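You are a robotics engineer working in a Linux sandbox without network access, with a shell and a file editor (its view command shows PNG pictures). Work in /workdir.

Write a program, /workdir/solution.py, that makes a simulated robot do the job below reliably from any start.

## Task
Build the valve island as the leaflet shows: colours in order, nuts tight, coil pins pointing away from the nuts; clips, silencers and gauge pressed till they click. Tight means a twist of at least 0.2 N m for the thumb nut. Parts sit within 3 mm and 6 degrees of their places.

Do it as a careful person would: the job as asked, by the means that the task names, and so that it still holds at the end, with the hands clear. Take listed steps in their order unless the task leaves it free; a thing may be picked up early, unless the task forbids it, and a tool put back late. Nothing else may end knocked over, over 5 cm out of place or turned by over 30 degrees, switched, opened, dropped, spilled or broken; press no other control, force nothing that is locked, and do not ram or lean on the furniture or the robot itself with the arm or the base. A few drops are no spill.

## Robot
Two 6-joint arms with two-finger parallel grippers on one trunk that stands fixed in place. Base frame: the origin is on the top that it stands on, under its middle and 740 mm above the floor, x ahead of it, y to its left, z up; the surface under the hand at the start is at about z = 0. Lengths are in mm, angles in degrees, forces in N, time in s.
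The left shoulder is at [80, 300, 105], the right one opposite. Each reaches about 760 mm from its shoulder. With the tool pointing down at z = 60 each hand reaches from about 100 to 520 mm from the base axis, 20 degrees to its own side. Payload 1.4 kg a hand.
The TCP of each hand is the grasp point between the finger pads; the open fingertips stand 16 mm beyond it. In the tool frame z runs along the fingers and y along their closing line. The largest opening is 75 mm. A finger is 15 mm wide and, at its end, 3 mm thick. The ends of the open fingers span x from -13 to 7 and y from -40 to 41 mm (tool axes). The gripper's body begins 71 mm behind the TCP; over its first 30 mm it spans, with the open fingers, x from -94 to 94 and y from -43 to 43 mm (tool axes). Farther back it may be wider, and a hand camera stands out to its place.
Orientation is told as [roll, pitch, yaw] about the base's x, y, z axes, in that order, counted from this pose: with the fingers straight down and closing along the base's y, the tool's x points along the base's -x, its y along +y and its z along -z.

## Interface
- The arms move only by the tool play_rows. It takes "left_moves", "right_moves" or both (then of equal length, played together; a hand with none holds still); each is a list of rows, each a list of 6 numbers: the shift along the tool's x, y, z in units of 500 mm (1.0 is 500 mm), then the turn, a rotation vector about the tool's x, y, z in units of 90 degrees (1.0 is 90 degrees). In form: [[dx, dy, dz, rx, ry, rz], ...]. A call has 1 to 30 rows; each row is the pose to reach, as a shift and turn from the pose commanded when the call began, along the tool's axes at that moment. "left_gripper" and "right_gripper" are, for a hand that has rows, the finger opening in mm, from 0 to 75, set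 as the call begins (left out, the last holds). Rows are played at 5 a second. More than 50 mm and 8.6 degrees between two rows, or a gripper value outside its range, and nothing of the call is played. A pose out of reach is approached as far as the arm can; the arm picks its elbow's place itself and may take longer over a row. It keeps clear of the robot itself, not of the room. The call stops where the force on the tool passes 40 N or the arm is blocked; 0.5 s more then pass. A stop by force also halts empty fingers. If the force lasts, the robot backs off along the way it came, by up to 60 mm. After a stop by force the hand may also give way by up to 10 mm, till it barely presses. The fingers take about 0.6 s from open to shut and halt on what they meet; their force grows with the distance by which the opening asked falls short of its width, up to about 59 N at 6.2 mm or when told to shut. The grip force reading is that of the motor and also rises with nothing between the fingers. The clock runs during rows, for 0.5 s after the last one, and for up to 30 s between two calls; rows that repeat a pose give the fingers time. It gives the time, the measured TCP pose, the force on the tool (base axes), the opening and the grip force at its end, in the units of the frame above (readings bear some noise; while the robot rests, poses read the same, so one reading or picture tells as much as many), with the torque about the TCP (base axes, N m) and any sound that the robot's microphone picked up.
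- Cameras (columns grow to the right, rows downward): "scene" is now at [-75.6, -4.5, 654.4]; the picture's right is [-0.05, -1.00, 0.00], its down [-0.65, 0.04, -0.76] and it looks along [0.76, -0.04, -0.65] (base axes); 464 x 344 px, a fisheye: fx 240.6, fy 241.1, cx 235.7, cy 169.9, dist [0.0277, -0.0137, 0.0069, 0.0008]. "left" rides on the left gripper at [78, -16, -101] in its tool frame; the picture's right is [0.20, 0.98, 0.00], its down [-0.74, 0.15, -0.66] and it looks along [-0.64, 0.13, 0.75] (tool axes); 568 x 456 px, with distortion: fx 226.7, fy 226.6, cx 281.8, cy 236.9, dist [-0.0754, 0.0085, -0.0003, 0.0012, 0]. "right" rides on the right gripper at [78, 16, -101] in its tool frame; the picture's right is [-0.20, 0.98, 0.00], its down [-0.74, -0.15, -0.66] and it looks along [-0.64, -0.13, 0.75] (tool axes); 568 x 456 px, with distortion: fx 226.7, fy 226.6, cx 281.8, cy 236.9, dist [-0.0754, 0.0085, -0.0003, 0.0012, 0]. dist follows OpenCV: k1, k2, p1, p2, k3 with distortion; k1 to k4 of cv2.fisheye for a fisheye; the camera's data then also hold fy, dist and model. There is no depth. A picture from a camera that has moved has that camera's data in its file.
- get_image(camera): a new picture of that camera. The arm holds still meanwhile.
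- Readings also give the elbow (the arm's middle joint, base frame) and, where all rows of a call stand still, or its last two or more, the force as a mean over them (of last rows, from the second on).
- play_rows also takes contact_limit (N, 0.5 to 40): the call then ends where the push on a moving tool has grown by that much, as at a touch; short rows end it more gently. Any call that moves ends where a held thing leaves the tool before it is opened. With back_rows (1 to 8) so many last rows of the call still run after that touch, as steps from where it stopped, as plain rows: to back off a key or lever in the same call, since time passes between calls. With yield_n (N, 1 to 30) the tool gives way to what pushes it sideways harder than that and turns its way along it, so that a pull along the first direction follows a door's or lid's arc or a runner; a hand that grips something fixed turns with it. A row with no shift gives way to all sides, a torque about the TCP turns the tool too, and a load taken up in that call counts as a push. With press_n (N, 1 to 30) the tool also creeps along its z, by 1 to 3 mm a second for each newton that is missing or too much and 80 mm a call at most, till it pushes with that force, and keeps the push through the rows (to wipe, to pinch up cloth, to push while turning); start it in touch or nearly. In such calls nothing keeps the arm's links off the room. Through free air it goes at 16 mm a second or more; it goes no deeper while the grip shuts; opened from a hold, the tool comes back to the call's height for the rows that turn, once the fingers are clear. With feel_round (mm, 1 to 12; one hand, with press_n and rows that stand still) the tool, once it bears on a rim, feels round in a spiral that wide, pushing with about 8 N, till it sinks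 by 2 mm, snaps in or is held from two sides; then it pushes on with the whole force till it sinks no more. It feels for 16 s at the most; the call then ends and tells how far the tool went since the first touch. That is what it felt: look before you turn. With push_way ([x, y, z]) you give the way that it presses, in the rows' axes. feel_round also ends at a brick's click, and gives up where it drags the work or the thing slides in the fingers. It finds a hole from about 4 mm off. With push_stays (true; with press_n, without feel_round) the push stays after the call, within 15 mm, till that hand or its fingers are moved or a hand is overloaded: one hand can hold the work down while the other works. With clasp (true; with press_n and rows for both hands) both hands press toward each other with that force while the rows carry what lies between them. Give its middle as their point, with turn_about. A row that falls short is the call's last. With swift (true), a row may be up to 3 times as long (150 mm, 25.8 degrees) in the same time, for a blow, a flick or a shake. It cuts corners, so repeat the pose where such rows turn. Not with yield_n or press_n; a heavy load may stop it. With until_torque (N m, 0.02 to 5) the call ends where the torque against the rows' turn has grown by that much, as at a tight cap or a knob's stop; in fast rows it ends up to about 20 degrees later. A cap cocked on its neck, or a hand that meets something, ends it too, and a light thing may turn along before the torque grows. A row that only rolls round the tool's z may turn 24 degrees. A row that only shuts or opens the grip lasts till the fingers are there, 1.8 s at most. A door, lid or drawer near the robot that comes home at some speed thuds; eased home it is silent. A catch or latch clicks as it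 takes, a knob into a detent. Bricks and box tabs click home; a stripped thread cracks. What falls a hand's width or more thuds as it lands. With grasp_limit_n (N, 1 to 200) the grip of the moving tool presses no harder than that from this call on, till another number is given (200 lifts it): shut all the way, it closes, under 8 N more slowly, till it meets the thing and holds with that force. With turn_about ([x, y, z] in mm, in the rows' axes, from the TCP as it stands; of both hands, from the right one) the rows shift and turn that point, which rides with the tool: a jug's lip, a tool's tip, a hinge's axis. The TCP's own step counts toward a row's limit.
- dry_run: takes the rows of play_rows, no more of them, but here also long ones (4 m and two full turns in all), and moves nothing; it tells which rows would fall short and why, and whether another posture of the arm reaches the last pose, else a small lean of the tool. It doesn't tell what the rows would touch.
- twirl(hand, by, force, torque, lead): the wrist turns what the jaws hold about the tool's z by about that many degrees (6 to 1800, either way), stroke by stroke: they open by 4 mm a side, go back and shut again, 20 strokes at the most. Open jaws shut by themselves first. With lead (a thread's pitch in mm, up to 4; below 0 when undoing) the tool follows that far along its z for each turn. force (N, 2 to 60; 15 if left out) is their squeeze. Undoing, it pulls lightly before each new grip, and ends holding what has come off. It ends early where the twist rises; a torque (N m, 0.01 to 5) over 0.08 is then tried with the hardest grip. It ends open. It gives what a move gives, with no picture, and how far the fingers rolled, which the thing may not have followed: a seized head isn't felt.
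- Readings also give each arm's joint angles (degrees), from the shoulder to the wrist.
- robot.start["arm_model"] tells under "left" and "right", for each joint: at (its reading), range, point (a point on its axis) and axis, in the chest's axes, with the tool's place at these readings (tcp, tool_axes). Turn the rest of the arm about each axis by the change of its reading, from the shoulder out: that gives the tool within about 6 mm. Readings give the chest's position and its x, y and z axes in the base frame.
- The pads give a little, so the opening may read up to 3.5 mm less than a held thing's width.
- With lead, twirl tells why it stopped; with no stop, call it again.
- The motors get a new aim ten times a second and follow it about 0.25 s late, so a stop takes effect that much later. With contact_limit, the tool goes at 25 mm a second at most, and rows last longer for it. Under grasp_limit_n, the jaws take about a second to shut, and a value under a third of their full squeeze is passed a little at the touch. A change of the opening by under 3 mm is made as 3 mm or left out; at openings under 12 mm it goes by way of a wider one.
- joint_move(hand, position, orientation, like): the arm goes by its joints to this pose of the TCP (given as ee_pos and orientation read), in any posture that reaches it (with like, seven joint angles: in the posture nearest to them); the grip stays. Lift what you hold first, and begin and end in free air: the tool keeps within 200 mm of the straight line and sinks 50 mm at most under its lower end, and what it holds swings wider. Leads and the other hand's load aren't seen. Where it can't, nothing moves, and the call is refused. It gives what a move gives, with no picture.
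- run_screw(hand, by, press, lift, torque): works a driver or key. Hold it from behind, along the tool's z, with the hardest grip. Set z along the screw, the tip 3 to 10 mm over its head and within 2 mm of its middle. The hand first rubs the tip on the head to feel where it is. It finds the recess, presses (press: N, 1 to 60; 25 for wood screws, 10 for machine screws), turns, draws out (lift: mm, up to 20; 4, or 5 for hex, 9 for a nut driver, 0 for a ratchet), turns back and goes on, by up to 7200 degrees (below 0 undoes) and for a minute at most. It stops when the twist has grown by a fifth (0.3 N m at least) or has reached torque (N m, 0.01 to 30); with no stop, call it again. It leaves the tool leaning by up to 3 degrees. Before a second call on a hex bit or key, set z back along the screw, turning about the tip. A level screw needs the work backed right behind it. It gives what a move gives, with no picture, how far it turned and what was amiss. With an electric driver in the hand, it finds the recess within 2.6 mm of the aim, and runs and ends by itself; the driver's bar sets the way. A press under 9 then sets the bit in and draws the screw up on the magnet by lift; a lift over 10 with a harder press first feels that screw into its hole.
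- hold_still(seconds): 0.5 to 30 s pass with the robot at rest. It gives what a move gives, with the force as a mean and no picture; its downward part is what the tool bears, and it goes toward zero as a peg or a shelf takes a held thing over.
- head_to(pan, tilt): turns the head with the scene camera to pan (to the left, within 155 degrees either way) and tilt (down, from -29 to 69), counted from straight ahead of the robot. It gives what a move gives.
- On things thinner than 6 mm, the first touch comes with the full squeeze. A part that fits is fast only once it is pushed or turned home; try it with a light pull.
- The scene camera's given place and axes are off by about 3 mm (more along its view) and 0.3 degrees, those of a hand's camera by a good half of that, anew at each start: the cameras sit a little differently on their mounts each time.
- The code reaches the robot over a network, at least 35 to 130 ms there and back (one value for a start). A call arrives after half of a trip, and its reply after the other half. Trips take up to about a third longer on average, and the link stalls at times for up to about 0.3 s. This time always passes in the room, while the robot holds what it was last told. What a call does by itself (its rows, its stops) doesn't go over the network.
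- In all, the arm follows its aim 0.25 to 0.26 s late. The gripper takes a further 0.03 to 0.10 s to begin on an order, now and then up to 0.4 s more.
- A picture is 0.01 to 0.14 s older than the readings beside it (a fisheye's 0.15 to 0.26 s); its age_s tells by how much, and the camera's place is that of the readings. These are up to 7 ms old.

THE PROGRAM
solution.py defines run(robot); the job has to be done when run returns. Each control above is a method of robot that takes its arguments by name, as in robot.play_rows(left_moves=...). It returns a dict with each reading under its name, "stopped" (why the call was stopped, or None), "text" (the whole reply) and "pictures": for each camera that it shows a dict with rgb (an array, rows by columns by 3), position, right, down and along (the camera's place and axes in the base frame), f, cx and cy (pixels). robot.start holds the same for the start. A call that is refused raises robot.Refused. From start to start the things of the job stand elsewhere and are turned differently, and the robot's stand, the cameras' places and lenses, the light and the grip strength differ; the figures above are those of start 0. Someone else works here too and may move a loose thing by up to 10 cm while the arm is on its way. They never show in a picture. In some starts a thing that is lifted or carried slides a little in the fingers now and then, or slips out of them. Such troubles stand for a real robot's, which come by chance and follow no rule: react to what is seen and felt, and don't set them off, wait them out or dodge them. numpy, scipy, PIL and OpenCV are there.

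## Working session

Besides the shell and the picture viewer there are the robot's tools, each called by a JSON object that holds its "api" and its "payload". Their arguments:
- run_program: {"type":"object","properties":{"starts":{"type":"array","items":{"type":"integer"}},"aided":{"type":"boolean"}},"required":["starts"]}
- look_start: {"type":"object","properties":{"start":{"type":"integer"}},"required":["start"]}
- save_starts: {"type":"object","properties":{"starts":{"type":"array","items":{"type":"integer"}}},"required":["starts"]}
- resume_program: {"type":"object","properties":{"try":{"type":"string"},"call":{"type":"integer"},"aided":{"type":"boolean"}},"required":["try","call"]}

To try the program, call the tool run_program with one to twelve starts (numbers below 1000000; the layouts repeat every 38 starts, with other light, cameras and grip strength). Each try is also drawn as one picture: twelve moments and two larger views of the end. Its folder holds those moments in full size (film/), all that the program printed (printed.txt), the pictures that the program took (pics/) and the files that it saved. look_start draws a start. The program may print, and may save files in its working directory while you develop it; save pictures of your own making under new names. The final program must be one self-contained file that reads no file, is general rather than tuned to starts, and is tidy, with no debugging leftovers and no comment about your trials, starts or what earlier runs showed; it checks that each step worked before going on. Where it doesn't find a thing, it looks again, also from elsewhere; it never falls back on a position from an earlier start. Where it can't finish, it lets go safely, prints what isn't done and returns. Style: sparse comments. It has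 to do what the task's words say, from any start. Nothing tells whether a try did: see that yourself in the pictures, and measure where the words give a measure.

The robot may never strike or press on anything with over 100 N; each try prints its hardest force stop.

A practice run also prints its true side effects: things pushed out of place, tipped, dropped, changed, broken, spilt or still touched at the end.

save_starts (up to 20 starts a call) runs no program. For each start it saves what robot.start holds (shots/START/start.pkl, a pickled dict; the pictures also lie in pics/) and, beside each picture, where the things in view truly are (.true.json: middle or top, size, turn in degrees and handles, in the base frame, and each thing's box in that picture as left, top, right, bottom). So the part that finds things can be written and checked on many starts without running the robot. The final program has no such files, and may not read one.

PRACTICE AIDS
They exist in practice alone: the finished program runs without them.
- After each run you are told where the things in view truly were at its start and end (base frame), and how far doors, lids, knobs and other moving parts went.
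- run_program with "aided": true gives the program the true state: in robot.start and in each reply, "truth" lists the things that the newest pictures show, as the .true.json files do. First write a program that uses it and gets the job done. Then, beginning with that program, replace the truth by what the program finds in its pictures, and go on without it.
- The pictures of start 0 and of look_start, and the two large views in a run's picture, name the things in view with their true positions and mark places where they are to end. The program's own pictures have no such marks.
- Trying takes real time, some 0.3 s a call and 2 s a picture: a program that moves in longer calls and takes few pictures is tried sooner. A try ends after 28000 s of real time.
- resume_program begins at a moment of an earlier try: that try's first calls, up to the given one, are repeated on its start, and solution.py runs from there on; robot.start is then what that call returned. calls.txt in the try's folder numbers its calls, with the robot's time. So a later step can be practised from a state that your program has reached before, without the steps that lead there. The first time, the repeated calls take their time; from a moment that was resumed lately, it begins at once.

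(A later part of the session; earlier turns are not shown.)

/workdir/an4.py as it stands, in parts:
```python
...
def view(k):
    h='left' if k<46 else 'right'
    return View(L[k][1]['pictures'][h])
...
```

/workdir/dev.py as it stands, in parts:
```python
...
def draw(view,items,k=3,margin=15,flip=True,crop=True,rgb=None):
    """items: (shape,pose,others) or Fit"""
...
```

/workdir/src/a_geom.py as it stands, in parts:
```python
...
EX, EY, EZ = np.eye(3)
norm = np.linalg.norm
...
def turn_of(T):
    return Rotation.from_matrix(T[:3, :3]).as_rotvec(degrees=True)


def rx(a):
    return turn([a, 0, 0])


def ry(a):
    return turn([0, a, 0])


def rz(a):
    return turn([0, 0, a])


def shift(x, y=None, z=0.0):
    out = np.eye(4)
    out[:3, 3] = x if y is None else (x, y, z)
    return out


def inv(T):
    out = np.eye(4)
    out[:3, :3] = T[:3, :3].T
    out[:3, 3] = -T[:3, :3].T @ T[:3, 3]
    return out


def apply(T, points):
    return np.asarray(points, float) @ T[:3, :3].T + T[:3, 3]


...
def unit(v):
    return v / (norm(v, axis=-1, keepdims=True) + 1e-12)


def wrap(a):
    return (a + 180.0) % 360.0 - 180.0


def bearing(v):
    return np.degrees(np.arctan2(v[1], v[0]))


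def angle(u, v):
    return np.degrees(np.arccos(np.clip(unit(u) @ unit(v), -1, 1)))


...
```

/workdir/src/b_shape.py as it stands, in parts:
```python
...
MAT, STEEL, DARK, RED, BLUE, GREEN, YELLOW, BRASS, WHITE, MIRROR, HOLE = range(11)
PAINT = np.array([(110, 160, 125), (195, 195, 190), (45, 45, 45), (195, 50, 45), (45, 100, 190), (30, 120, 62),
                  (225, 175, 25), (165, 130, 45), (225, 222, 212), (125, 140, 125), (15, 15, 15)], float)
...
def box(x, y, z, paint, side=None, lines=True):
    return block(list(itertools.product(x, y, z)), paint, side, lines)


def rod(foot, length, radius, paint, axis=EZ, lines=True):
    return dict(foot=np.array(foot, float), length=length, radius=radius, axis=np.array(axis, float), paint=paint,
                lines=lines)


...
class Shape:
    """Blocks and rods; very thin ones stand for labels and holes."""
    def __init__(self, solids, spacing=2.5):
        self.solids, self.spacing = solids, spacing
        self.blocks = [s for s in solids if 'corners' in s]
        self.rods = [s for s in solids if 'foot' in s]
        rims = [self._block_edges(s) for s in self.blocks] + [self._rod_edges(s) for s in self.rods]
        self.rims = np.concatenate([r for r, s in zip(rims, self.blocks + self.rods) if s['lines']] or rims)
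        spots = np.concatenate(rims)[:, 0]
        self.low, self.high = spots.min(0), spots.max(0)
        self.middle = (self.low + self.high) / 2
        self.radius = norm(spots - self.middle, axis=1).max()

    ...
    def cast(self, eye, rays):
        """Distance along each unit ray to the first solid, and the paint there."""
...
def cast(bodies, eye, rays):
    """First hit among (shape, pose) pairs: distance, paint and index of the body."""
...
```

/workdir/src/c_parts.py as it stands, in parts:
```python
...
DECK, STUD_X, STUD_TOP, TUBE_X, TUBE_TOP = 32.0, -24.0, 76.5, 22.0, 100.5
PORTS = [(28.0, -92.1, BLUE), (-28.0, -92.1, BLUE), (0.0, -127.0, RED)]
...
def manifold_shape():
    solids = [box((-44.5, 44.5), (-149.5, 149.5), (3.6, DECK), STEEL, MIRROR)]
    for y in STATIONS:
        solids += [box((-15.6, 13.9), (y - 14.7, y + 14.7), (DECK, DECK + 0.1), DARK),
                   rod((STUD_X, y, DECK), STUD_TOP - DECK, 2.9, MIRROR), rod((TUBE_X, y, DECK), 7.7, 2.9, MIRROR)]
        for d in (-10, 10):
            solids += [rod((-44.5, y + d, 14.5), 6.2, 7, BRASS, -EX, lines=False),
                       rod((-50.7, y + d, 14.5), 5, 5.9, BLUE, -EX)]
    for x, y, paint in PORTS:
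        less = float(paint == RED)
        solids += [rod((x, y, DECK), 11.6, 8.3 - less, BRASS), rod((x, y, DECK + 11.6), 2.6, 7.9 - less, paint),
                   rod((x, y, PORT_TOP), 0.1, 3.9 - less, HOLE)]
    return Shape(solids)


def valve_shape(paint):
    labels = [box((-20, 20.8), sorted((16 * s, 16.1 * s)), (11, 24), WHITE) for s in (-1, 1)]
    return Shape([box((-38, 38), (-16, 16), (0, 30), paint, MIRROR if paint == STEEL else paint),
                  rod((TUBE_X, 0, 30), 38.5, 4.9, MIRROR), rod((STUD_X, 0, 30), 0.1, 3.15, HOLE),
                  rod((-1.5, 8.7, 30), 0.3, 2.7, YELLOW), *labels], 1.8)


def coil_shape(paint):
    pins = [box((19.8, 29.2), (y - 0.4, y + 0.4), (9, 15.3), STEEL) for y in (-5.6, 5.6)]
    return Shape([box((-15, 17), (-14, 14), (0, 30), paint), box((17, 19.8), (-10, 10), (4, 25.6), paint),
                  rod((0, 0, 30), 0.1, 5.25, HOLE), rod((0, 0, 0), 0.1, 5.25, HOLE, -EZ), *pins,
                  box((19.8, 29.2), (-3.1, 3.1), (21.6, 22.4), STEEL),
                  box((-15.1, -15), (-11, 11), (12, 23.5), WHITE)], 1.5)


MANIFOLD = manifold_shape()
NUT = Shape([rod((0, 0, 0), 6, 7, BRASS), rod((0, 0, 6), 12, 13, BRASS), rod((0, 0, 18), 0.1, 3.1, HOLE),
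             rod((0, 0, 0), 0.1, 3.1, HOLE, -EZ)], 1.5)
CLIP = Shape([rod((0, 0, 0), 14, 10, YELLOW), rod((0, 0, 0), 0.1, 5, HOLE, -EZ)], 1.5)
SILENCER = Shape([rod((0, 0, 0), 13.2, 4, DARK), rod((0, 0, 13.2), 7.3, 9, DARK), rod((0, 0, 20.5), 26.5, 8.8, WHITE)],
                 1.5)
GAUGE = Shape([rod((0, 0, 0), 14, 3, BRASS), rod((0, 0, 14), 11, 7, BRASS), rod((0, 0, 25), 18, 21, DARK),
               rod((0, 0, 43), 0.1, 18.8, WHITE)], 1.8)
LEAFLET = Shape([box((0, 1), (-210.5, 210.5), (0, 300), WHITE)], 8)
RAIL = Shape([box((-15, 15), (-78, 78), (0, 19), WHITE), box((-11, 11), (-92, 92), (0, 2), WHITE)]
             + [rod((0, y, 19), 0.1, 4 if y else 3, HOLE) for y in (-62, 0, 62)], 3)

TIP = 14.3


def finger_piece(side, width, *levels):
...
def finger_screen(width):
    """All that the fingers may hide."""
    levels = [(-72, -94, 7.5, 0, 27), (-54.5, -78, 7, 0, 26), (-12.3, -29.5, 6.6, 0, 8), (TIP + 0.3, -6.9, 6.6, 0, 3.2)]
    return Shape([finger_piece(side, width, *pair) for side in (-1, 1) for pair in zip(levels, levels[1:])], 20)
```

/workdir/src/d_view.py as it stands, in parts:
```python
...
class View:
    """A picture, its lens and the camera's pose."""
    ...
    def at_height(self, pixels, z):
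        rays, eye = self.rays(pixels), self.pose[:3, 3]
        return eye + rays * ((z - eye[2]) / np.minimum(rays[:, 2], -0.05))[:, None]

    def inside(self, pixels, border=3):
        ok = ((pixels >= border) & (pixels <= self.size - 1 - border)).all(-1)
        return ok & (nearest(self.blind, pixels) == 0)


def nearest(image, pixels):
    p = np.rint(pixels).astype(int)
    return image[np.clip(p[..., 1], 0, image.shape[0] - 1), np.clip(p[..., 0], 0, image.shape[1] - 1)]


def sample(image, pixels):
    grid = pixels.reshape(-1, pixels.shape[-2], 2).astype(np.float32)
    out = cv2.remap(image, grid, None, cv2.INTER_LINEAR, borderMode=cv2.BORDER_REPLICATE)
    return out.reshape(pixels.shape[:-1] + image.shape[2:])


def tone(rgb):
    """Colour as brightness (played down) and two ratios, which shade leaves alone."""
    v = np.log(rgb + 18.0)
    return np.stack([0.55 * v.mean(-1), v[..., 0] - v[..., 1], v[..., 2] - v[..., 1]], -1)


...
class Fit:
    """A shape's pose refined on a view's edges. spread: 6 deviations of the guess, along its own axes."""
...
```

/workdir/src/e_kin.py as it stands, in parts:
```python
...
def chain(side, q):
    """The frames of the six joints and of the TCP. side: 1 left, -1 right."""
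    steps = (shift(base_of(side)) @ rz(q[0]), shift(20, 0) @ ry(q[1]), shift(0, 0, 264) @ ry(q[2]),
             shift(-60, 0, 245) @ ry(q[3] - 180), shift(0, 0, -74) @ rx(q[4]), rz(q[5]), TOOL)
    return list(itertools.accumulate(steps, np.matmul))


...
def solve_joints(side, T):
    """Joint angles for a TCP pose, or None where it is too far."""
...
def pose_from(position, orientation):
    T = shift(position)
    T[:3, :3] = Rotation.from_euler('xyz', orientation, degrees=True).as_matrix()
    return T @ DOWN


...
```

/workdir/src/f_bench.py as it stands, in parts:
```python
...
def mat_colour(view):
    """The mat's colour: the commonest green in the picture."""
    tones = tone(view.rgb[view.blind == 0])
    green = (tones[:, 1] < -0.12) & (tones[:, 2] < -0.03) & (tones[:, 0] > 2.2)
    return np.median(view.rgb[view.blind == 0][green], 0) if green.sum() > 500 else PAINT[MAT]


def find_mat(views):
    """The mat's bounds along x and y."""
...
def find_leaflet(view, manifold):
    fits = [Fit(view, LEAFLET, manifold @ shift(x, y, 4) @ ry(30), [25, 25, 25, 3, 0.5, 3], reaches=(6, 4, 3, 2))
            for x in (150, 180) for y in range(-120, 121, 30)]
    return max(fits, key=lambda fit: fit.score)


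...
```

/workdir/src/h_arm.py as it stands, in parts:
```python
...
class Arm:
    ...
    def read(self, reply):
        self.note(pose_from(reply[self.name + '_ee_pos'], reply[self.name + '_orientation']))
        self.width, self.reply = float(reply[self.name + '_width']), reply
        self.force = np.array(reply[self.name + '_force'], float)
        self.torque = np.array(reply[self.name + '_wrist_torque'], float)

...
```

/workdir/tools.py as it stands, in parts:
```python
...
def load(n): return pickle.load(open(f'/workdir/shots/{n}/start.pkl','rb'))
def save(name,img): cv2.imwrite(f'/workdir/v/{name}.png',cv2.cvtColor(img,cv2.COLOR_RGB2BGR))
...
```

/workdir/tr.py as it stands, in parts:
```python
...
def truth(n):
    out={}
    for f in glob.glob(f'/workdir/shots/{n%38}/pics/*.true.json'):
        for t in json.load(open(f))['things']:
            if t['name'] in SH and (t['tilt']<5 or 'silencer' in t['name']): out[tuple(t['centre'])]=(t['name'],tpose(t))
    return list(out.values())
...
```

View /workdir/v/a.png

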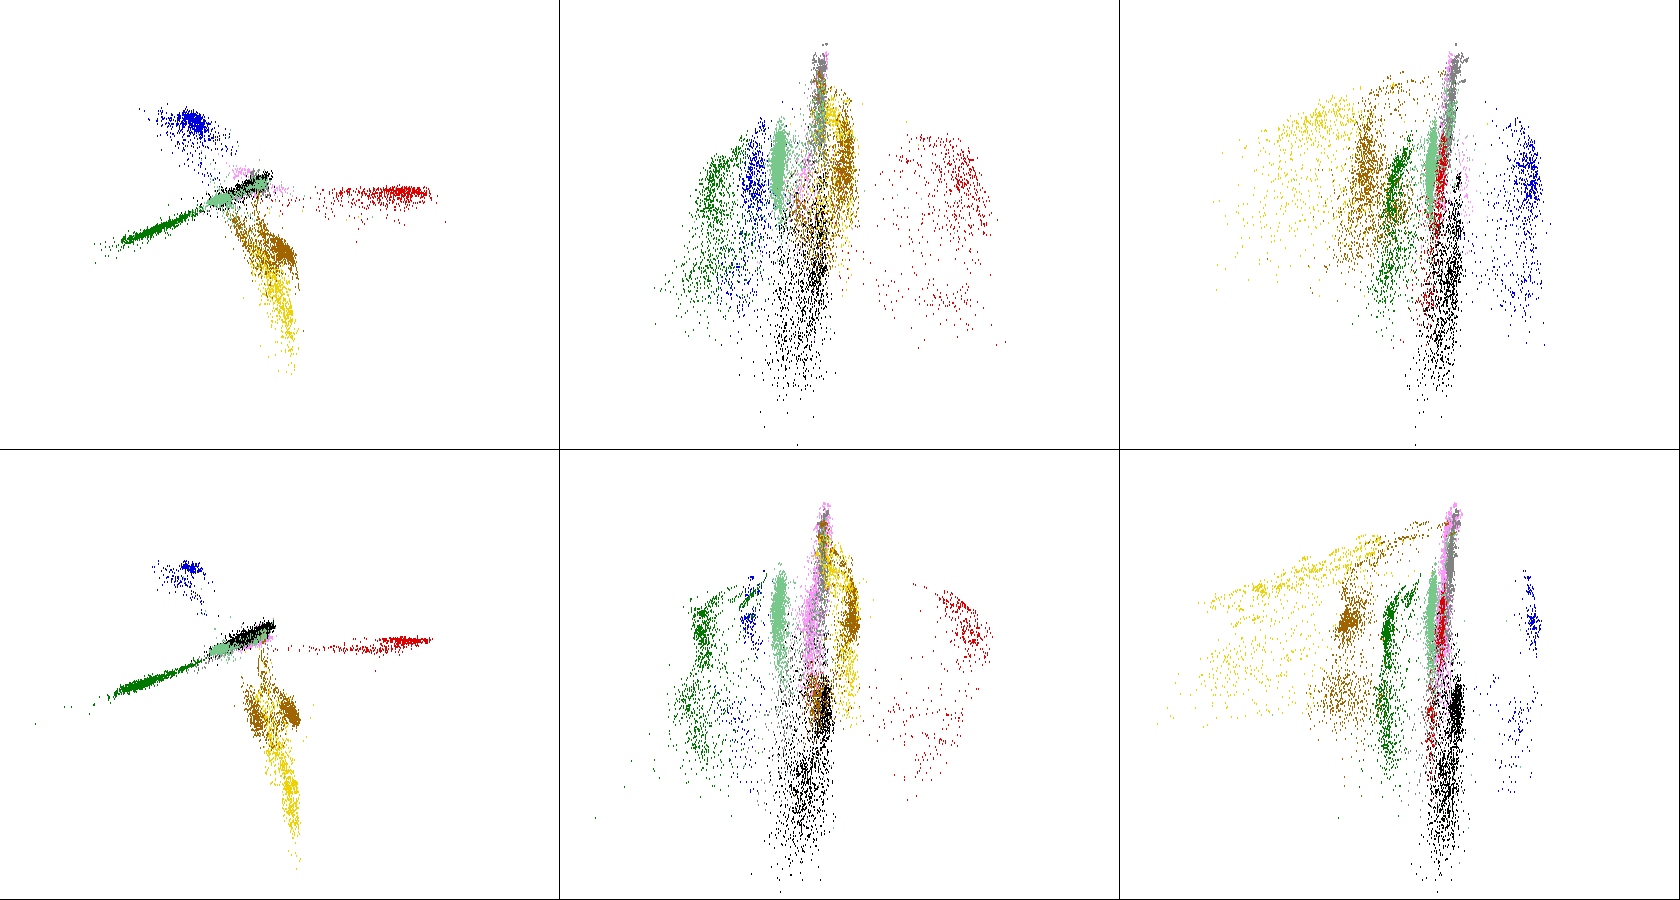

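```bash
cd /workdir; python - <<'E'
s=open('src/c_parts.py').read()
s=s.replace("    for x, y, paint in PORTS:\n        less","    solids.append(rod((0, -149.5, 16), 11, 7, BLUE, -EY, lines=False))\n    for x, y, paint in PORTS:\n        less")
s=s.replace("\nTIP = 14.3\n",'''STAND = Shape([rod((0, 0, 0), 25, 52, DARK), rod((0, 0, 0), 520, 30, DARK)]
              + [box((22, 98), (y - 102, y + 102), (0, 8), DARK) for y in (-300, 300)]
              + [rod((60, y, 0), 140, 44, DARK) for y in (-300, 300)], 40)


class Kind:
    """A sort of part. rests: how it can lie, the usual ways first. holds: (point, closing line, width)."""

    def __init__(self, name, shape, paint, turned, tips, usual, holds):
        self.name, self.shape, self.paint, self.turned, self.usual, self.holds = name, shape, paint, turned, usual, holds
        self.rests = []
        for tip in tips:
            spots = apply(tip, shape.rims[:, 0])
            middle = (spots.min(0) + spots.max(0)) / 2
            self.rests.append(shift(-middle[0], -middle[1], -spots[:, 2].min()) @ tip)

    def yaws(self, rest, step):
        return [0] if self.turned and abs(self.rests[rest][2, 2]) > 0.9 else range(0, 360, step)


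def valve_kind(name, paint):
    return Kind(name + ' valve', valve_shape(paint), paint, False, [rx(0), rx(90), rx(-90), ry(90), ry(-90)], 1,
                [((0, 0, 13), EY, 32), ((-14, 0, 13), EY, 32), ((TUBE_X, 0, 50), EX, 9.8)])


def coil_kind(name, paint):
    return Kind(name + ' coil', coil_shape(paint), paint, False, [rx(0), rx(90), rx(-90), ry(-90), rx(180)], 1,
                [((0, 0, 14), EY, 28), ((1, 0, 15), EZ, 30)])


VALVES = {name: valve_kind(name, paint) for name, paint in (('blue', BLUE), ('silver', STEEL), ('red', RED))}
COILS = {name: coil_kind(name, paint) for name, paint in (('black', DARK), ('green', GREEN))}
THUMB_NUT = Kind('thumb nut', NUT, BRASS, True, [rx(0), ry(90), rx(180)], 1, [((0, 0, 12), EY, 26)])
COIL_CLIP = Kind('clip', CLIP, YELLOW, True, [rx(0), ry(90), rx(180)], 1, [((0, 0, 9), EY, 20)])
PLUG_SILENCER = Kind('silencer', SILENCER, WHITE, True, [ry(90), rx(0), rx(180)], 1, [((0, 0, 33), EY, 17.6)])
PLUG_GAUGE = Kind('gauge', GAUGE, DARK, True, [rx(0), ry(90), rx(180)], 2, [((0, 0, 33), EY, 42)])
KINDS = [*VALVES.values(), *COILS.values(), THUMB_NUT, COIL_CLIP, PLUG_SILENCER, PLUG_GAUGE]

TIP = 14.3
''')
open('src/c_parts.py','w').write(s)
E
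cat > src/i_detect.py <<'E'


# ---------------------------------------------------------------- finding loose parts

# paint, share, mean tone and its deviations, once the mat has been brought to its usual colour
TONES = np.array([
    (MAT, 1.0, 2.72, -0.325, -0.22, 0.10, 0.025, 0.02), (MAT, 0.15, 2.52, -0.31, -0.22, 0.10, 0.04, 0.03),
    (STEEL, 0.8, 2.90, -0.11, -0.115, 0.12, 0.035, 0.03), (STEEL, 0.2, 2.60, -0.15, -0.14, 0.15, 0.06, 0.04),
    (DARK, 0.6, 2.30, -0.12, -0.10, 0.15, 0.06, 0.04), (DARK, 0.4, 2.10, -0.24, -0.18, 0.15, 0.08, 0.06),
    (RED, 1.0, 2.55, 0.55, -0.18, 0.20, 0.20, 0.05), (BLUE, 1.0, 2.55, -0.48, 0.28, 0.20, 0.06, 0.12),
    (GREEN, 0.85, 2.54, -0.70, -0.45, 0.18, 0.10, 0.055), (GREEN, 0.15, 2.75, -0.50, -0.34, 0.08, 0.06, 0.04),
    (YELLOW, 0.5, 2.85, 0.02, -1.00, 0.07, 0.05, 0.28), (YELLOW, 0.35, 2.58, -0.05, -0.95, 0.10, 0.07, 0.28),
    (YELLOW, 0.15, 3.02, -0.08, -0.35, 0.06, 0.04, 0.20), (BRASS, 0.45, 2.70, 0.04, -0.65, 0.08, 0.04, 0.10),
    (BRASS, 0.4, 2.45, -0.10, -0.63, 0.09, 0.07, 0.12), (BRASS, 0.15, 2.93, -0.04, -0.40, 0.09, 0.05, 0.20),
    (WHITE, 0.55, 2.98, -0.10, -0.11, 0.10, 0.035, 0.03), (WHITE, 0.45, 2.65, -0.16, -0.15, 0.13, 0.05, 0.04),
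    (MIRROR, 0.6, 2.57, -0.30, -0.22, 0.10, 0.05, 0.035), (MIRROR, 0.4, 2.70, -0.13, -0.13, 0.25, 0.06, 0.05),
    (HOLE, 1.0, 2.05, -0.25, -0.30, 0.20, 0.40, 0.30)], np.float32)
GRAIN = 2.0


def paint_gains(tones):
    """For each paint, how much better it explains a pixel than bare mat does, from -1 to 1."""
    squares = (((tones[..., None, :] - TONES[:, 2:5]) / TONES[:, 5:]) ** 2).sum(-1)
    odds = TONES[:, 1] / TONES[:, 5:].prod(1) / (1 + squares / 6) ** 4.5
    odds = odds @ (TONES[:, :1] == np.arange(len(PAINT))).astype(np.float32)
    fitness = np.log(0.05 + odds / odds.max(-1, keepdims=True))
    return (fitness - fitness[..., :1]) / 3


def patch_points(centre, ray, rows, columns):
    right = unit(np.cross(ray, EZ + 1e-4 * EX))
    down = np.cross(ray, right)
    i, j = np.mgrid[-rows:rows + 1, -columns:columns + 1] * GRAIN
    return centre + i[..., None] * down + j[..., None] * right


@functools.lru_cache(maxsize=None)
def template(kind, rest, yaw, slope, distance):
    """The paints of a part seen from the -x side: which they are, and a mask for each."""
    pose, ray = rz(yaw) @ kind.rests[rest], ry(slope)[:3, 0]
    centre, half = apply(pose, kind.shape.middle), int(kind.shape.radius * 1.1 / GRAIN) + 1
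    eye = centre - distance * ray
    points = patch_points(centre, ray, half, half)
    paint = cast([(kind.shape, pose)], eye, unit(points.reshape(-1, 3) - eye))[1].reshape(points.shape[:2])
    a, b = (int(half - np.abs(k - half).max()) for k in np.nonzero(paint))
    paint = paint[a:len(paint) - a, b:len(paint) - b]
    paints = np.unique(paint[paint > 0])
    return paints, (paint[..., None] == paints).astype(np.float32), centre


class Part:
    def __init__(self, kind, rest, pose, quality=1.0, distance=0.0):
        self.kind, self.rest, self.pose, self.quality, self.distance = kind, rest, pose, quality, distance

    @property
    def body(self):
        return self.kind.shape, self.pose

    @property
    def centre(self):
        return apply(self.pose, self.kind.shape.middle)


def lying_spread(kind, pose, along, up, tilt, yaw):
    """Covariance, in its own axes, of a part that lies on the bench."""
    back = inv(pose)[:3, :3]
    A = np.zeros((6, 6))
    A[:3, :3] = A[3:, 3:] = back
    A[:3, 3:] = np.radians(np.cross(kind.shape.middle, back.T).T)
    return A @ np.diag(np.array([along, along, up, tilt, tilt, yaw], float) ** 2) @ A.T


class Finder:
    """Explains what isn't mat in a view by parts. screens: bodies that are known and may hide things."""

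    def __init__(self, view, screens, bounds, reach):
        self.view, self.screens, self.eye = view, screens, view.pose[:3, 3]
        self.rgb = (view.rgb * (PAINT[MAT] / mat_colour(view))).astype(np.float32)
        grid = np.stack(np.meshgrid(*(np.arange(1, n, 3) for n in view.size)), -1)
        spots = view.at_height(grid, 0.0)
        clear = ((spots[:, :2] > bounds[:, 0] + 8) & (spots[:, :2] < bounds[:, 1] - 8)).all(1)
        clear &= norm(spots - self.eye, axis=1) < reach
        clear[clear] = cast(screens, self.eye, unit(spots[clear] - self.eye))[2] < 0
        clear = cv2.resize(clear.reshape(grid.shape[:2]).astype(np.uint8), None, fx=3, fy=3, interpolation=0)
        clear = np.pad(clear, (0, 3), 'edge')[:view.size[1], :view.size[0]]
        self.clear = cv2.erode(clear, np.ones((5, 5) if view.fisheye else (9, 9))) * (view.blind == 0)
        self.clear[self.rgb.max(2) < 4] = 0
        off = tone(cv2.GaussianBlur(self.rgb, None, 0.6)) - tone(PAINT[MAT])
        self.odd = ((norm(off[..., 1:], axis=2) > 0.12) | (off[..., 0] < -0.36)).astype(np.uint8)

    def sees(self, part):
        """The share of a part that would be in plain sight."""
        pixels = self.view.pixels(apply(part.pose, part.kind.shape.rims[::4, 0]))
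        return float((self.view.inside(pixels) & (nearest(self.clear, pixels) > 0)).mean())

    def parts(self, kinds, near=None, within=np.inf, any_way=False):
        found, free = [], self.clear.copy()
        count, labels = cv2.connectedComponents(cv2.dilate(self.odd * free, np.ones((3, 3))))
        for label in range(1, count):
            blob = (labels == label).astype(np.uint8)
            for _ in range(4):
                pixels = np.argwhere(cv2.erode(blob * self.odd * free, np.ones((2, 2))))[:, ::-1]
                if len(pixels) < 4:
                    break
                spots = self.view.at_height(pixels[::len(pixels) // 200 + 1], 12.0)
                area = len(pixels) * (norm(spots.mean(0) - self.eye) / self.view.focus[0]) ** 2
                if area < 50 or (near is not None and norm(spots[:, :2] - near[:2], axis=1).min() > within):
                    break
                part = self.explain(spots, blob, free, kinds, any_way)
                if part is None:
                    break
                found.append(part)
                free *= 1 - self.cover(part)
        return found

    def cover(self, part):
        mask = np.zeros_like(self.clear)
        for solid in part.kind.shape.solids:
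            outline = self.view.pixels(apply(part.pose, solid['spots']))
            cv2.fillConvexPoly(mask, cv2.convexHull(np.rint(outline).astype(np.int32)), 1)
        return cv2.dilate(mask, np.ones((3, 3) if self.view.fisheye else (7, 7)))

    def explain(self, spots, blob, free, kinds, any_way):
        centre = np.median(spots, 0)
        ray, distance = unit(centre - self.eye), norm(centre - self.eye)
        half = int(min(norm(spots - centre, axis=1).max() + 62, 150) / GRAIN)
        points = patch_points(centre, ray, half, half)
        pixels = self.view.pixels(points)
        known = self.view.inside(pixels, 1) & (nearest(free, pixels) > 0)
        gains = paint_gains(tone(sample(self.rgb, pixels))) * known[..., None]
        own = nearest(cv2.dilate(blob, np.ones((5, 5))), pixels) > 0
        gains = np.where(own[..., None], gains, np.minimum(gains, 0.1)).astype(np.float32)
        amounts = np.maximum(gains[own], 0).sum(0)
        kinds = [k for k in kinds if amounts[k.paint] > 0.2 * amounts.max()]
        angles = int(round(angle(ray, ray * (1, 1, 0)) / 10)) * 10, 200 if distance < 270 else 380 if distance < 550 else 800
        best = None
        for unusual in (False, True):
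            guesses = [g for kind in kinds for rest in range(len(kind.rests)) if (rest >= kind.usual) == unusual
                       for g in self.match(kind, rest, gains, points, bearing(ray), angles)]
            for _, kind, rest, pose in sorted(guesses, key=lambda g: -g[0])[:5]:
                worth, part = self.judge(kind, rest, pose, gains, points, known)
                worth *= 0.9 if unusual else 1.0
                if best is None or worth > best[0]:
                    best = worth, part
            if not any_way and (self.view.fisheye or best and best[1].quality > 0.55):
                break
        return best[1] if best and best[0] > 12 and best[1].quality > 0.2 else None

    def match(self, kind, rest, gains, points, heading, angles):
        found = []
        for yaw in kind.yaws(rest, 20):
            paints, masks, centre = template(kind, rest, yaw, *angles)
            scores = cv2.matchTemplate(np.ascontiguousarray(gains[..., paints[:4]]),
                                       np.ascontiguousarray(masks[..., :4]), cv2.TM_CCORR)
            _, score, _, (j, i) = cv2.minMaxLoc(scores)
            way = points[i + len(masks) // 2, j + masks.shape[1] // 2] - self.eye
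            spot = self.eye + way * (centre[2] - self.eye[2]) / min(way[2], -1.0)
            found.append((score, yaw, shift(spot[0], spot[1]) @ rz(heading + yaw) @ kind.rests[rest]))
        found.sort(key=lambda f: -f[0])
        other = [f for f in found if abs(wrap(f[1] - found[0][1])) > 60]
        return [(score, kind, rest, pose) for score, _, pose in found[:1] + other[:2]]

    def judge(self, kind, rest, pose, gains, points, known):
        reaches = (2, 1.5, 1.5) if self.view.fisheye else (6, 4, 3, 2)
        fit = Fit(self.view, kind.shape, pose, lying_spread(kind, pose, 6, 1.5, 0.5, 12), self.screens, reaches)
        paint = cast([(kind.shape, fit.pose)], self.eye, unit(points.reshape(-1, 3) - self.eye))[1]
        cells = np.flatnonzero(paint)
        score = gains.reshape(len(paint), -1)[cells, paint[cells]].sum()
        telling = paint[cells] != MIRROR
        shown = known.ravel()[cells][telling].sum()
        quality = min(score / (shown + 0.25 * (telling.sum() - shown) + 1), 1.0) * np.sqrt(fit.score)
        part = Part(kind, rest, fit.pose, quality, norm(fit.pose[:3, 3] - self.eye))
        return score * (0.5 + 0.5 * fit.score), part
E
python - <<'E'
s=open('/workdir/src/b_shape.py').read()
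s=s.replace("        spots = np.concatenate(rims)[:, 0]\n","        for s, rim in zip(self.blocks + self.rods, rims):\n            s['spots'] = rim[:, 0]\n        spots = np.concatenate(rims)[:, 0]\n")
open('/workdir/src/b_shape.py','w').write(s)
s=open('/workdir/src/g_space.py').read()
s+='''

def arm_screens(side, frames, width):
    """Bodies that stand for an arm in pictures taken from elsewhere."""
    ends = [(apply(frames[1], (0, 0, -20)), apply(frames[1], (0, 0, 310)), 46),
            (*apply(frames[2], [(0, 0, -45), (-60, 0, 70)]), 60), (*apply(frames[2], [(-60, 0, 0), (-60, 0, 290)]), 44),
            (apply(frames[3], (20, 0, 40)), apply(frames[4], (20, 0, -20)), 70),
            (*apply(frames[6], [(-44, 0, -160), (-44, 0, -62)]), 72),
            (*apply(frames[6], [(-10, 0, -108), (112, -20 * side, -104)]), 30)]
    links = Shape([rod(a, norm(b - a), radius, DARK, unit(b - a)) for a, b, radius in ends], 60)
    return [(links, np.eye(4))] + [(finger_screen(round(width + d)), frames[6] @ shift(0, 0, 4)) for d in (-12, 0, 12)]
'''
open('/workdir/src/g_space.py','w').write(s)
E
cat > an14.py <<'E'
from tr import *
import time
NAME={'blue pilot valve':'blue valve','red pilot valve':'red valve','silver pilot valve':'silver valve','black valve coil':'black coil','green valve coil':'green coil','thumb nut':'thumb nut','coil clip':'clip','plug-in silencer':'silencer','pressure gauge':'gauge'}
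KN={k.name:k for k in KINDS}
def check(F,found,n,tol):
    T=[Part(KN[NAME[a]],0,P) for a,P in truth(n)]; miss=[];extra=list(found);errs=[]
    for t in T:
        m=[p for p in found if norm(p.centre[:2]-t.centre[:2])<tol and p.kind is t.kind]
        if m:
            if m[0] in extra: extra.remove(m[0])
            d=m[0].pose@inv(t.pose); dy=abs(turn_of(d)[2]) if not t.kind.turned else angle(m[0].pose[:3,2],t.pose[:3,2])
            errs.append((norm(m[0].centre[:2]-t.centre[:2]),dy,m[0].quality,m[0].rest,t.kind.name))
        elif F.sees(t)>.6: miss.append(f'{t.kind.name}{t.centre[:2].round()}')
    extra=[p for p in extra if not(p.kind.name in('gauge','silencer') and p.quality>.45 and all(norm(p.centre[:2]-t.centre[:2])>25 for t in T))]
    return miss,extra,errs
if __name__=='__main__':
  Ms=pickle.load(open('man38.pkl','rb')); E=[]; t0=time.time(); ims=[]
  for n in range(38):
    s=load(n); v=View(s['pictures']['scene']); M=Ms[n]; sc=[(MANIFOLD,M),(LEAFLET,find_leaflet(v,M).pose),(RAIL,M@shift(116,-280)),(STAND,np.eye(4))]
    for h,side in (('left',1),('right',-1)): sc+=arm_screens(side,chain(side,solve_joints(side,pose_from(s[h+'_ee_pos'],s[h+'_orientation']))),75)
    t=time.time(); F=Finder(v,sc,find_mat([v]),2000); found=F.parts(KINDS); t=time.time()-t
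    miss,extra,errs=check(F,found,n,18); E+=errs
    if miss or extra: print(n,'%.1fs'%t,len(found),'miss',miss,'extra',[f'{p.kind.name}{p.centre[:2].round()}{p.quality:.2f}' for p in extra])
    if n<4: ims.append(draw(v,[p.body for p in found],2,crop=False,rgb=v.rgb*(.55+.45*F.clear[...,None])))
  for k in KINDS:
    e=np.array([x[:3] for x in E if x[4]==k.name]); print(k.name,len(e),'pos',np.percentile(e[:,0],[50,95]),'yaw>20',(e[:,1]>20).sum(),'q',np.percentile(e[:,2],[0,10,50])) if len(e) else 0
  save('a',grid(ims,2)); print(time.time()-t0)
E
python an14.py
```

```text
1 2.3s 14 miss ['black coil[ 373. -135.]'] extra ['thumb nut[ 478. -347.]0.47', 'gauge[ 369. -120.]0.43', 'silver valve[-69.  11.]0.21']
2 1.9s 11 miss [] extra ['gauge[-49. -16.]0.34']
3 2.0s 15 miss [] extra ['silencer[ 211. -113.]0.36', 'silencer[ 214. -128.]0.38']
4 2.3s 12 miss [] extra ['black coil[512. 495.]0.33', 'gauge[-49. -27.]0.37']
5 2.1s 14 miss [] extra ['thumb nut[ 603. -294.]0.42', 'gauge[-77. -15.]0.37', 'silencer[-54.  17.]0.42']
6 3.2s 17 miss ['clip[ 397. -585.]', 'clip[ 320. -530.]'] extra ['thumb nut[ 625. -518.]0.53', 'thumb nut[ 388. -579.]0.64', 'thumb nut[ 312. -525.]0.62', 'black coil[-64.  15.]0.32', 'gauge[-57.  -3.]0.26']
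7 2.6s 12 miss [] extra ['silver valve[483.  60.]0.50', 'clip[ 254. -193.]0.86', 'silver valve[  63. -183.]0.37']
8 1.5s 9 miss ['clip[ 597. -628.]'] extra ['thumb nut[ 589. -626.]0.59', 'silencer[ 463. -322.]0.35', 'black coil[-55.  33.]0.29']
10 2.0s 15 miss [] extra ['clip[ 256. -171.]0.92', 'gauge[-53.  -7.]0.30', 'silencer[-59.  25.]0.28']
11 1.7s 12 miss ['clip[ 644. -526.]'] extra ['silencer[ 617. -629.]0.36', 'thumb nut[ 637. -523.]0.63']
12 2.3s 14 miss [] extra ['silencer[ 382. -598.]0.41', 'silencer[ 311. -457.]0.43', 'silver valve[-89.  24.]0.33', 'silver valve[-81.  44.]0.23']
13 1.8s 12 miss ['green coil[ 623. -517.]'] extra ['green coil[ 644. -514.]0.63', 'silver valve[-51.  69.]0.34', 'black coil[-62.  32.]0.25']
14 2.1s 13 miss [] extra ['black coil[508. 488.]0.28', 'gauge[ 603. -292.]0.44', 'black coil[ 517. -516.]0.25', 'gauge[-47. -25.]0.35']
15 1.7s 13 miss [] extra ['gauge[-43.  29.]0.26']
16 2.7s 13 miss ['black coil[130. 101.]'] extra ['black coil[473. 491.]0.42', 'silver valve[145.  75.]0.37', 'gauge[-46. -17.]0.35', 'silencer[-49.  10.]0.30']
17 2.5s 14 miss [] extra ['silver valve[  86. -175.]0.21', 'gauge[-75. -23.]0.39', 'silencer[-49.   8.]0.41']
18 1.8s 12 miss [] extra ['gauge[ 501. -315.]0.45', 'silver valve[ 237. -505.]0.22', 'gauge[-74.  26.]0.30']
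19 2.1s 13 miss [] extra ['silver valve[ 656. -124.]0.55', 'black coil[-54.  54.]0.37', 'gauge[-70.  30.]0.27']
20 3.8s 14 miss ['black coil[443. 184.]'] extra ['gauge[424. 187.]0.45', 'black coil[-61. -32.]0.43', 'silencer[-55. -14.]0.24']
21 3.2s 12 miss [] extra ['gauge[-47.   1.]0.21']
22 2.9s 10 miss [] extra ['silver valve[-57. -47.]0.34']
23 2.7s 12 miss [] extra ['silencer[ 188. -265.]0.28', 'silencer[ 191. -255.]0.22', 'silencer[ 183. -262.]0.22', 'silver valve[-85.  26.]0.28', 'silver valve[-86.  24.]0.20']
24 2.8s 11 miss [] extra ['silver valve[637. -96.]0.65', 'silver valve[ 285. -532.]0.24', 'gauge[-43.  -6.]0.23']
25 2.1s 13 miss [] extra ['thumb nut[539. 196.]0.87', 'gauge[-52.   6.]0.27']
26 2.0s 12 miss [] extra ['clip[ 330. -682.]0.90', 'clip[ 159. -665.]0.91', 'clip[ 218. -304.]0.91']
27 4.3s 13 miss [] extra ['thumb nut[ 634. -568.]0.68', 'gauge[ 371. -559.]0.41', 'black coil[-54.  53.]0.34']
28 3.8s 16 miss [] extra ['thumb nut[ 555. -619.]0.60', 'silencer[ 286. -473.]0.31', 'silencer[141. -11.]0.39', 'silencer[210. 160.]0.33', 'silver valve[-46.  82.]0.42', 'black coil[-56.  38.]0.36']
29 2.4s 13 miss ['thumb nut[ 91. -48.]'] extra ['thumb nut[ 549. -629.]0.65', 'clip[ 477. -306.]0.87', 'silencer[ 93. -38.]0.33']
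30 3.4s 17 miss [] extra ['silencer[ 427. -464.]0.30', 'silencer[ 478. -253.]0.44', 'silver valve[-60.  31.]0.21']
31 2.7s 12 miss ['clip[ 640. -438.]'] extra ['thumb nut[ 637. -429.]0.72']
32 2.7s 15 miss [] extra ['clip[ 278. -624.]0.89', 'silver valve[-55.  64.]0.37', 'black coil[-64.  24.]0.27']
33 1.9s 11 miss [] extra ['silver valve[-69.  22.]0.25']
34 2.4s 13 miss [] extra ['black coil[ 510. -516.]0.52']
35 3.0s 16 miss [] extra ['black coil[ 486. -488.]0.32', 'gauge[-76.  20.]0.38', 'gauge[-75.   4.]0.23']
36 2.5s 11 miss [] extra ['clip[ 351. -506.]0.89']
37 2.7s 16 miss ['clip[ 421. -310.]'] extra ['thumb nut[ 421. -314.]0.47', 'silencer[ 413. -361.]0.26', 'gauge[-49.  -9.]0.41']
blue valve 30 pos [4.67 8.82] yaw>20 2 q [0.49 0.57 0.89]
silver valve 50 pos [ 4.62 11.08] yaw>20 2 q [0.29 0.65 0.86]
red valve 25 pos [ 5.12 12.73] yaw>20 0 q [0.44 0.68 0.86]
black coil 51 pos [ 5.72 11.68] yaw>20 4 q [0.28 0.39 0.51]
green coil 47 pos [ 5.62 10.79] yaw>20 11 q [0.36 0.57 0.69]
thumb nut 75 pos [4.57 9.42] yaw>20 0 q [0.34 0.68 0.87]
clip 64 pos [ 4.47 10.83] yaw>20 0 q [0.65 0.77 0.88]
silencer 27 pos [ 5.   11.24] yaw>20 1 q [0.4  0.44 0.55]
103.2995867729187
```

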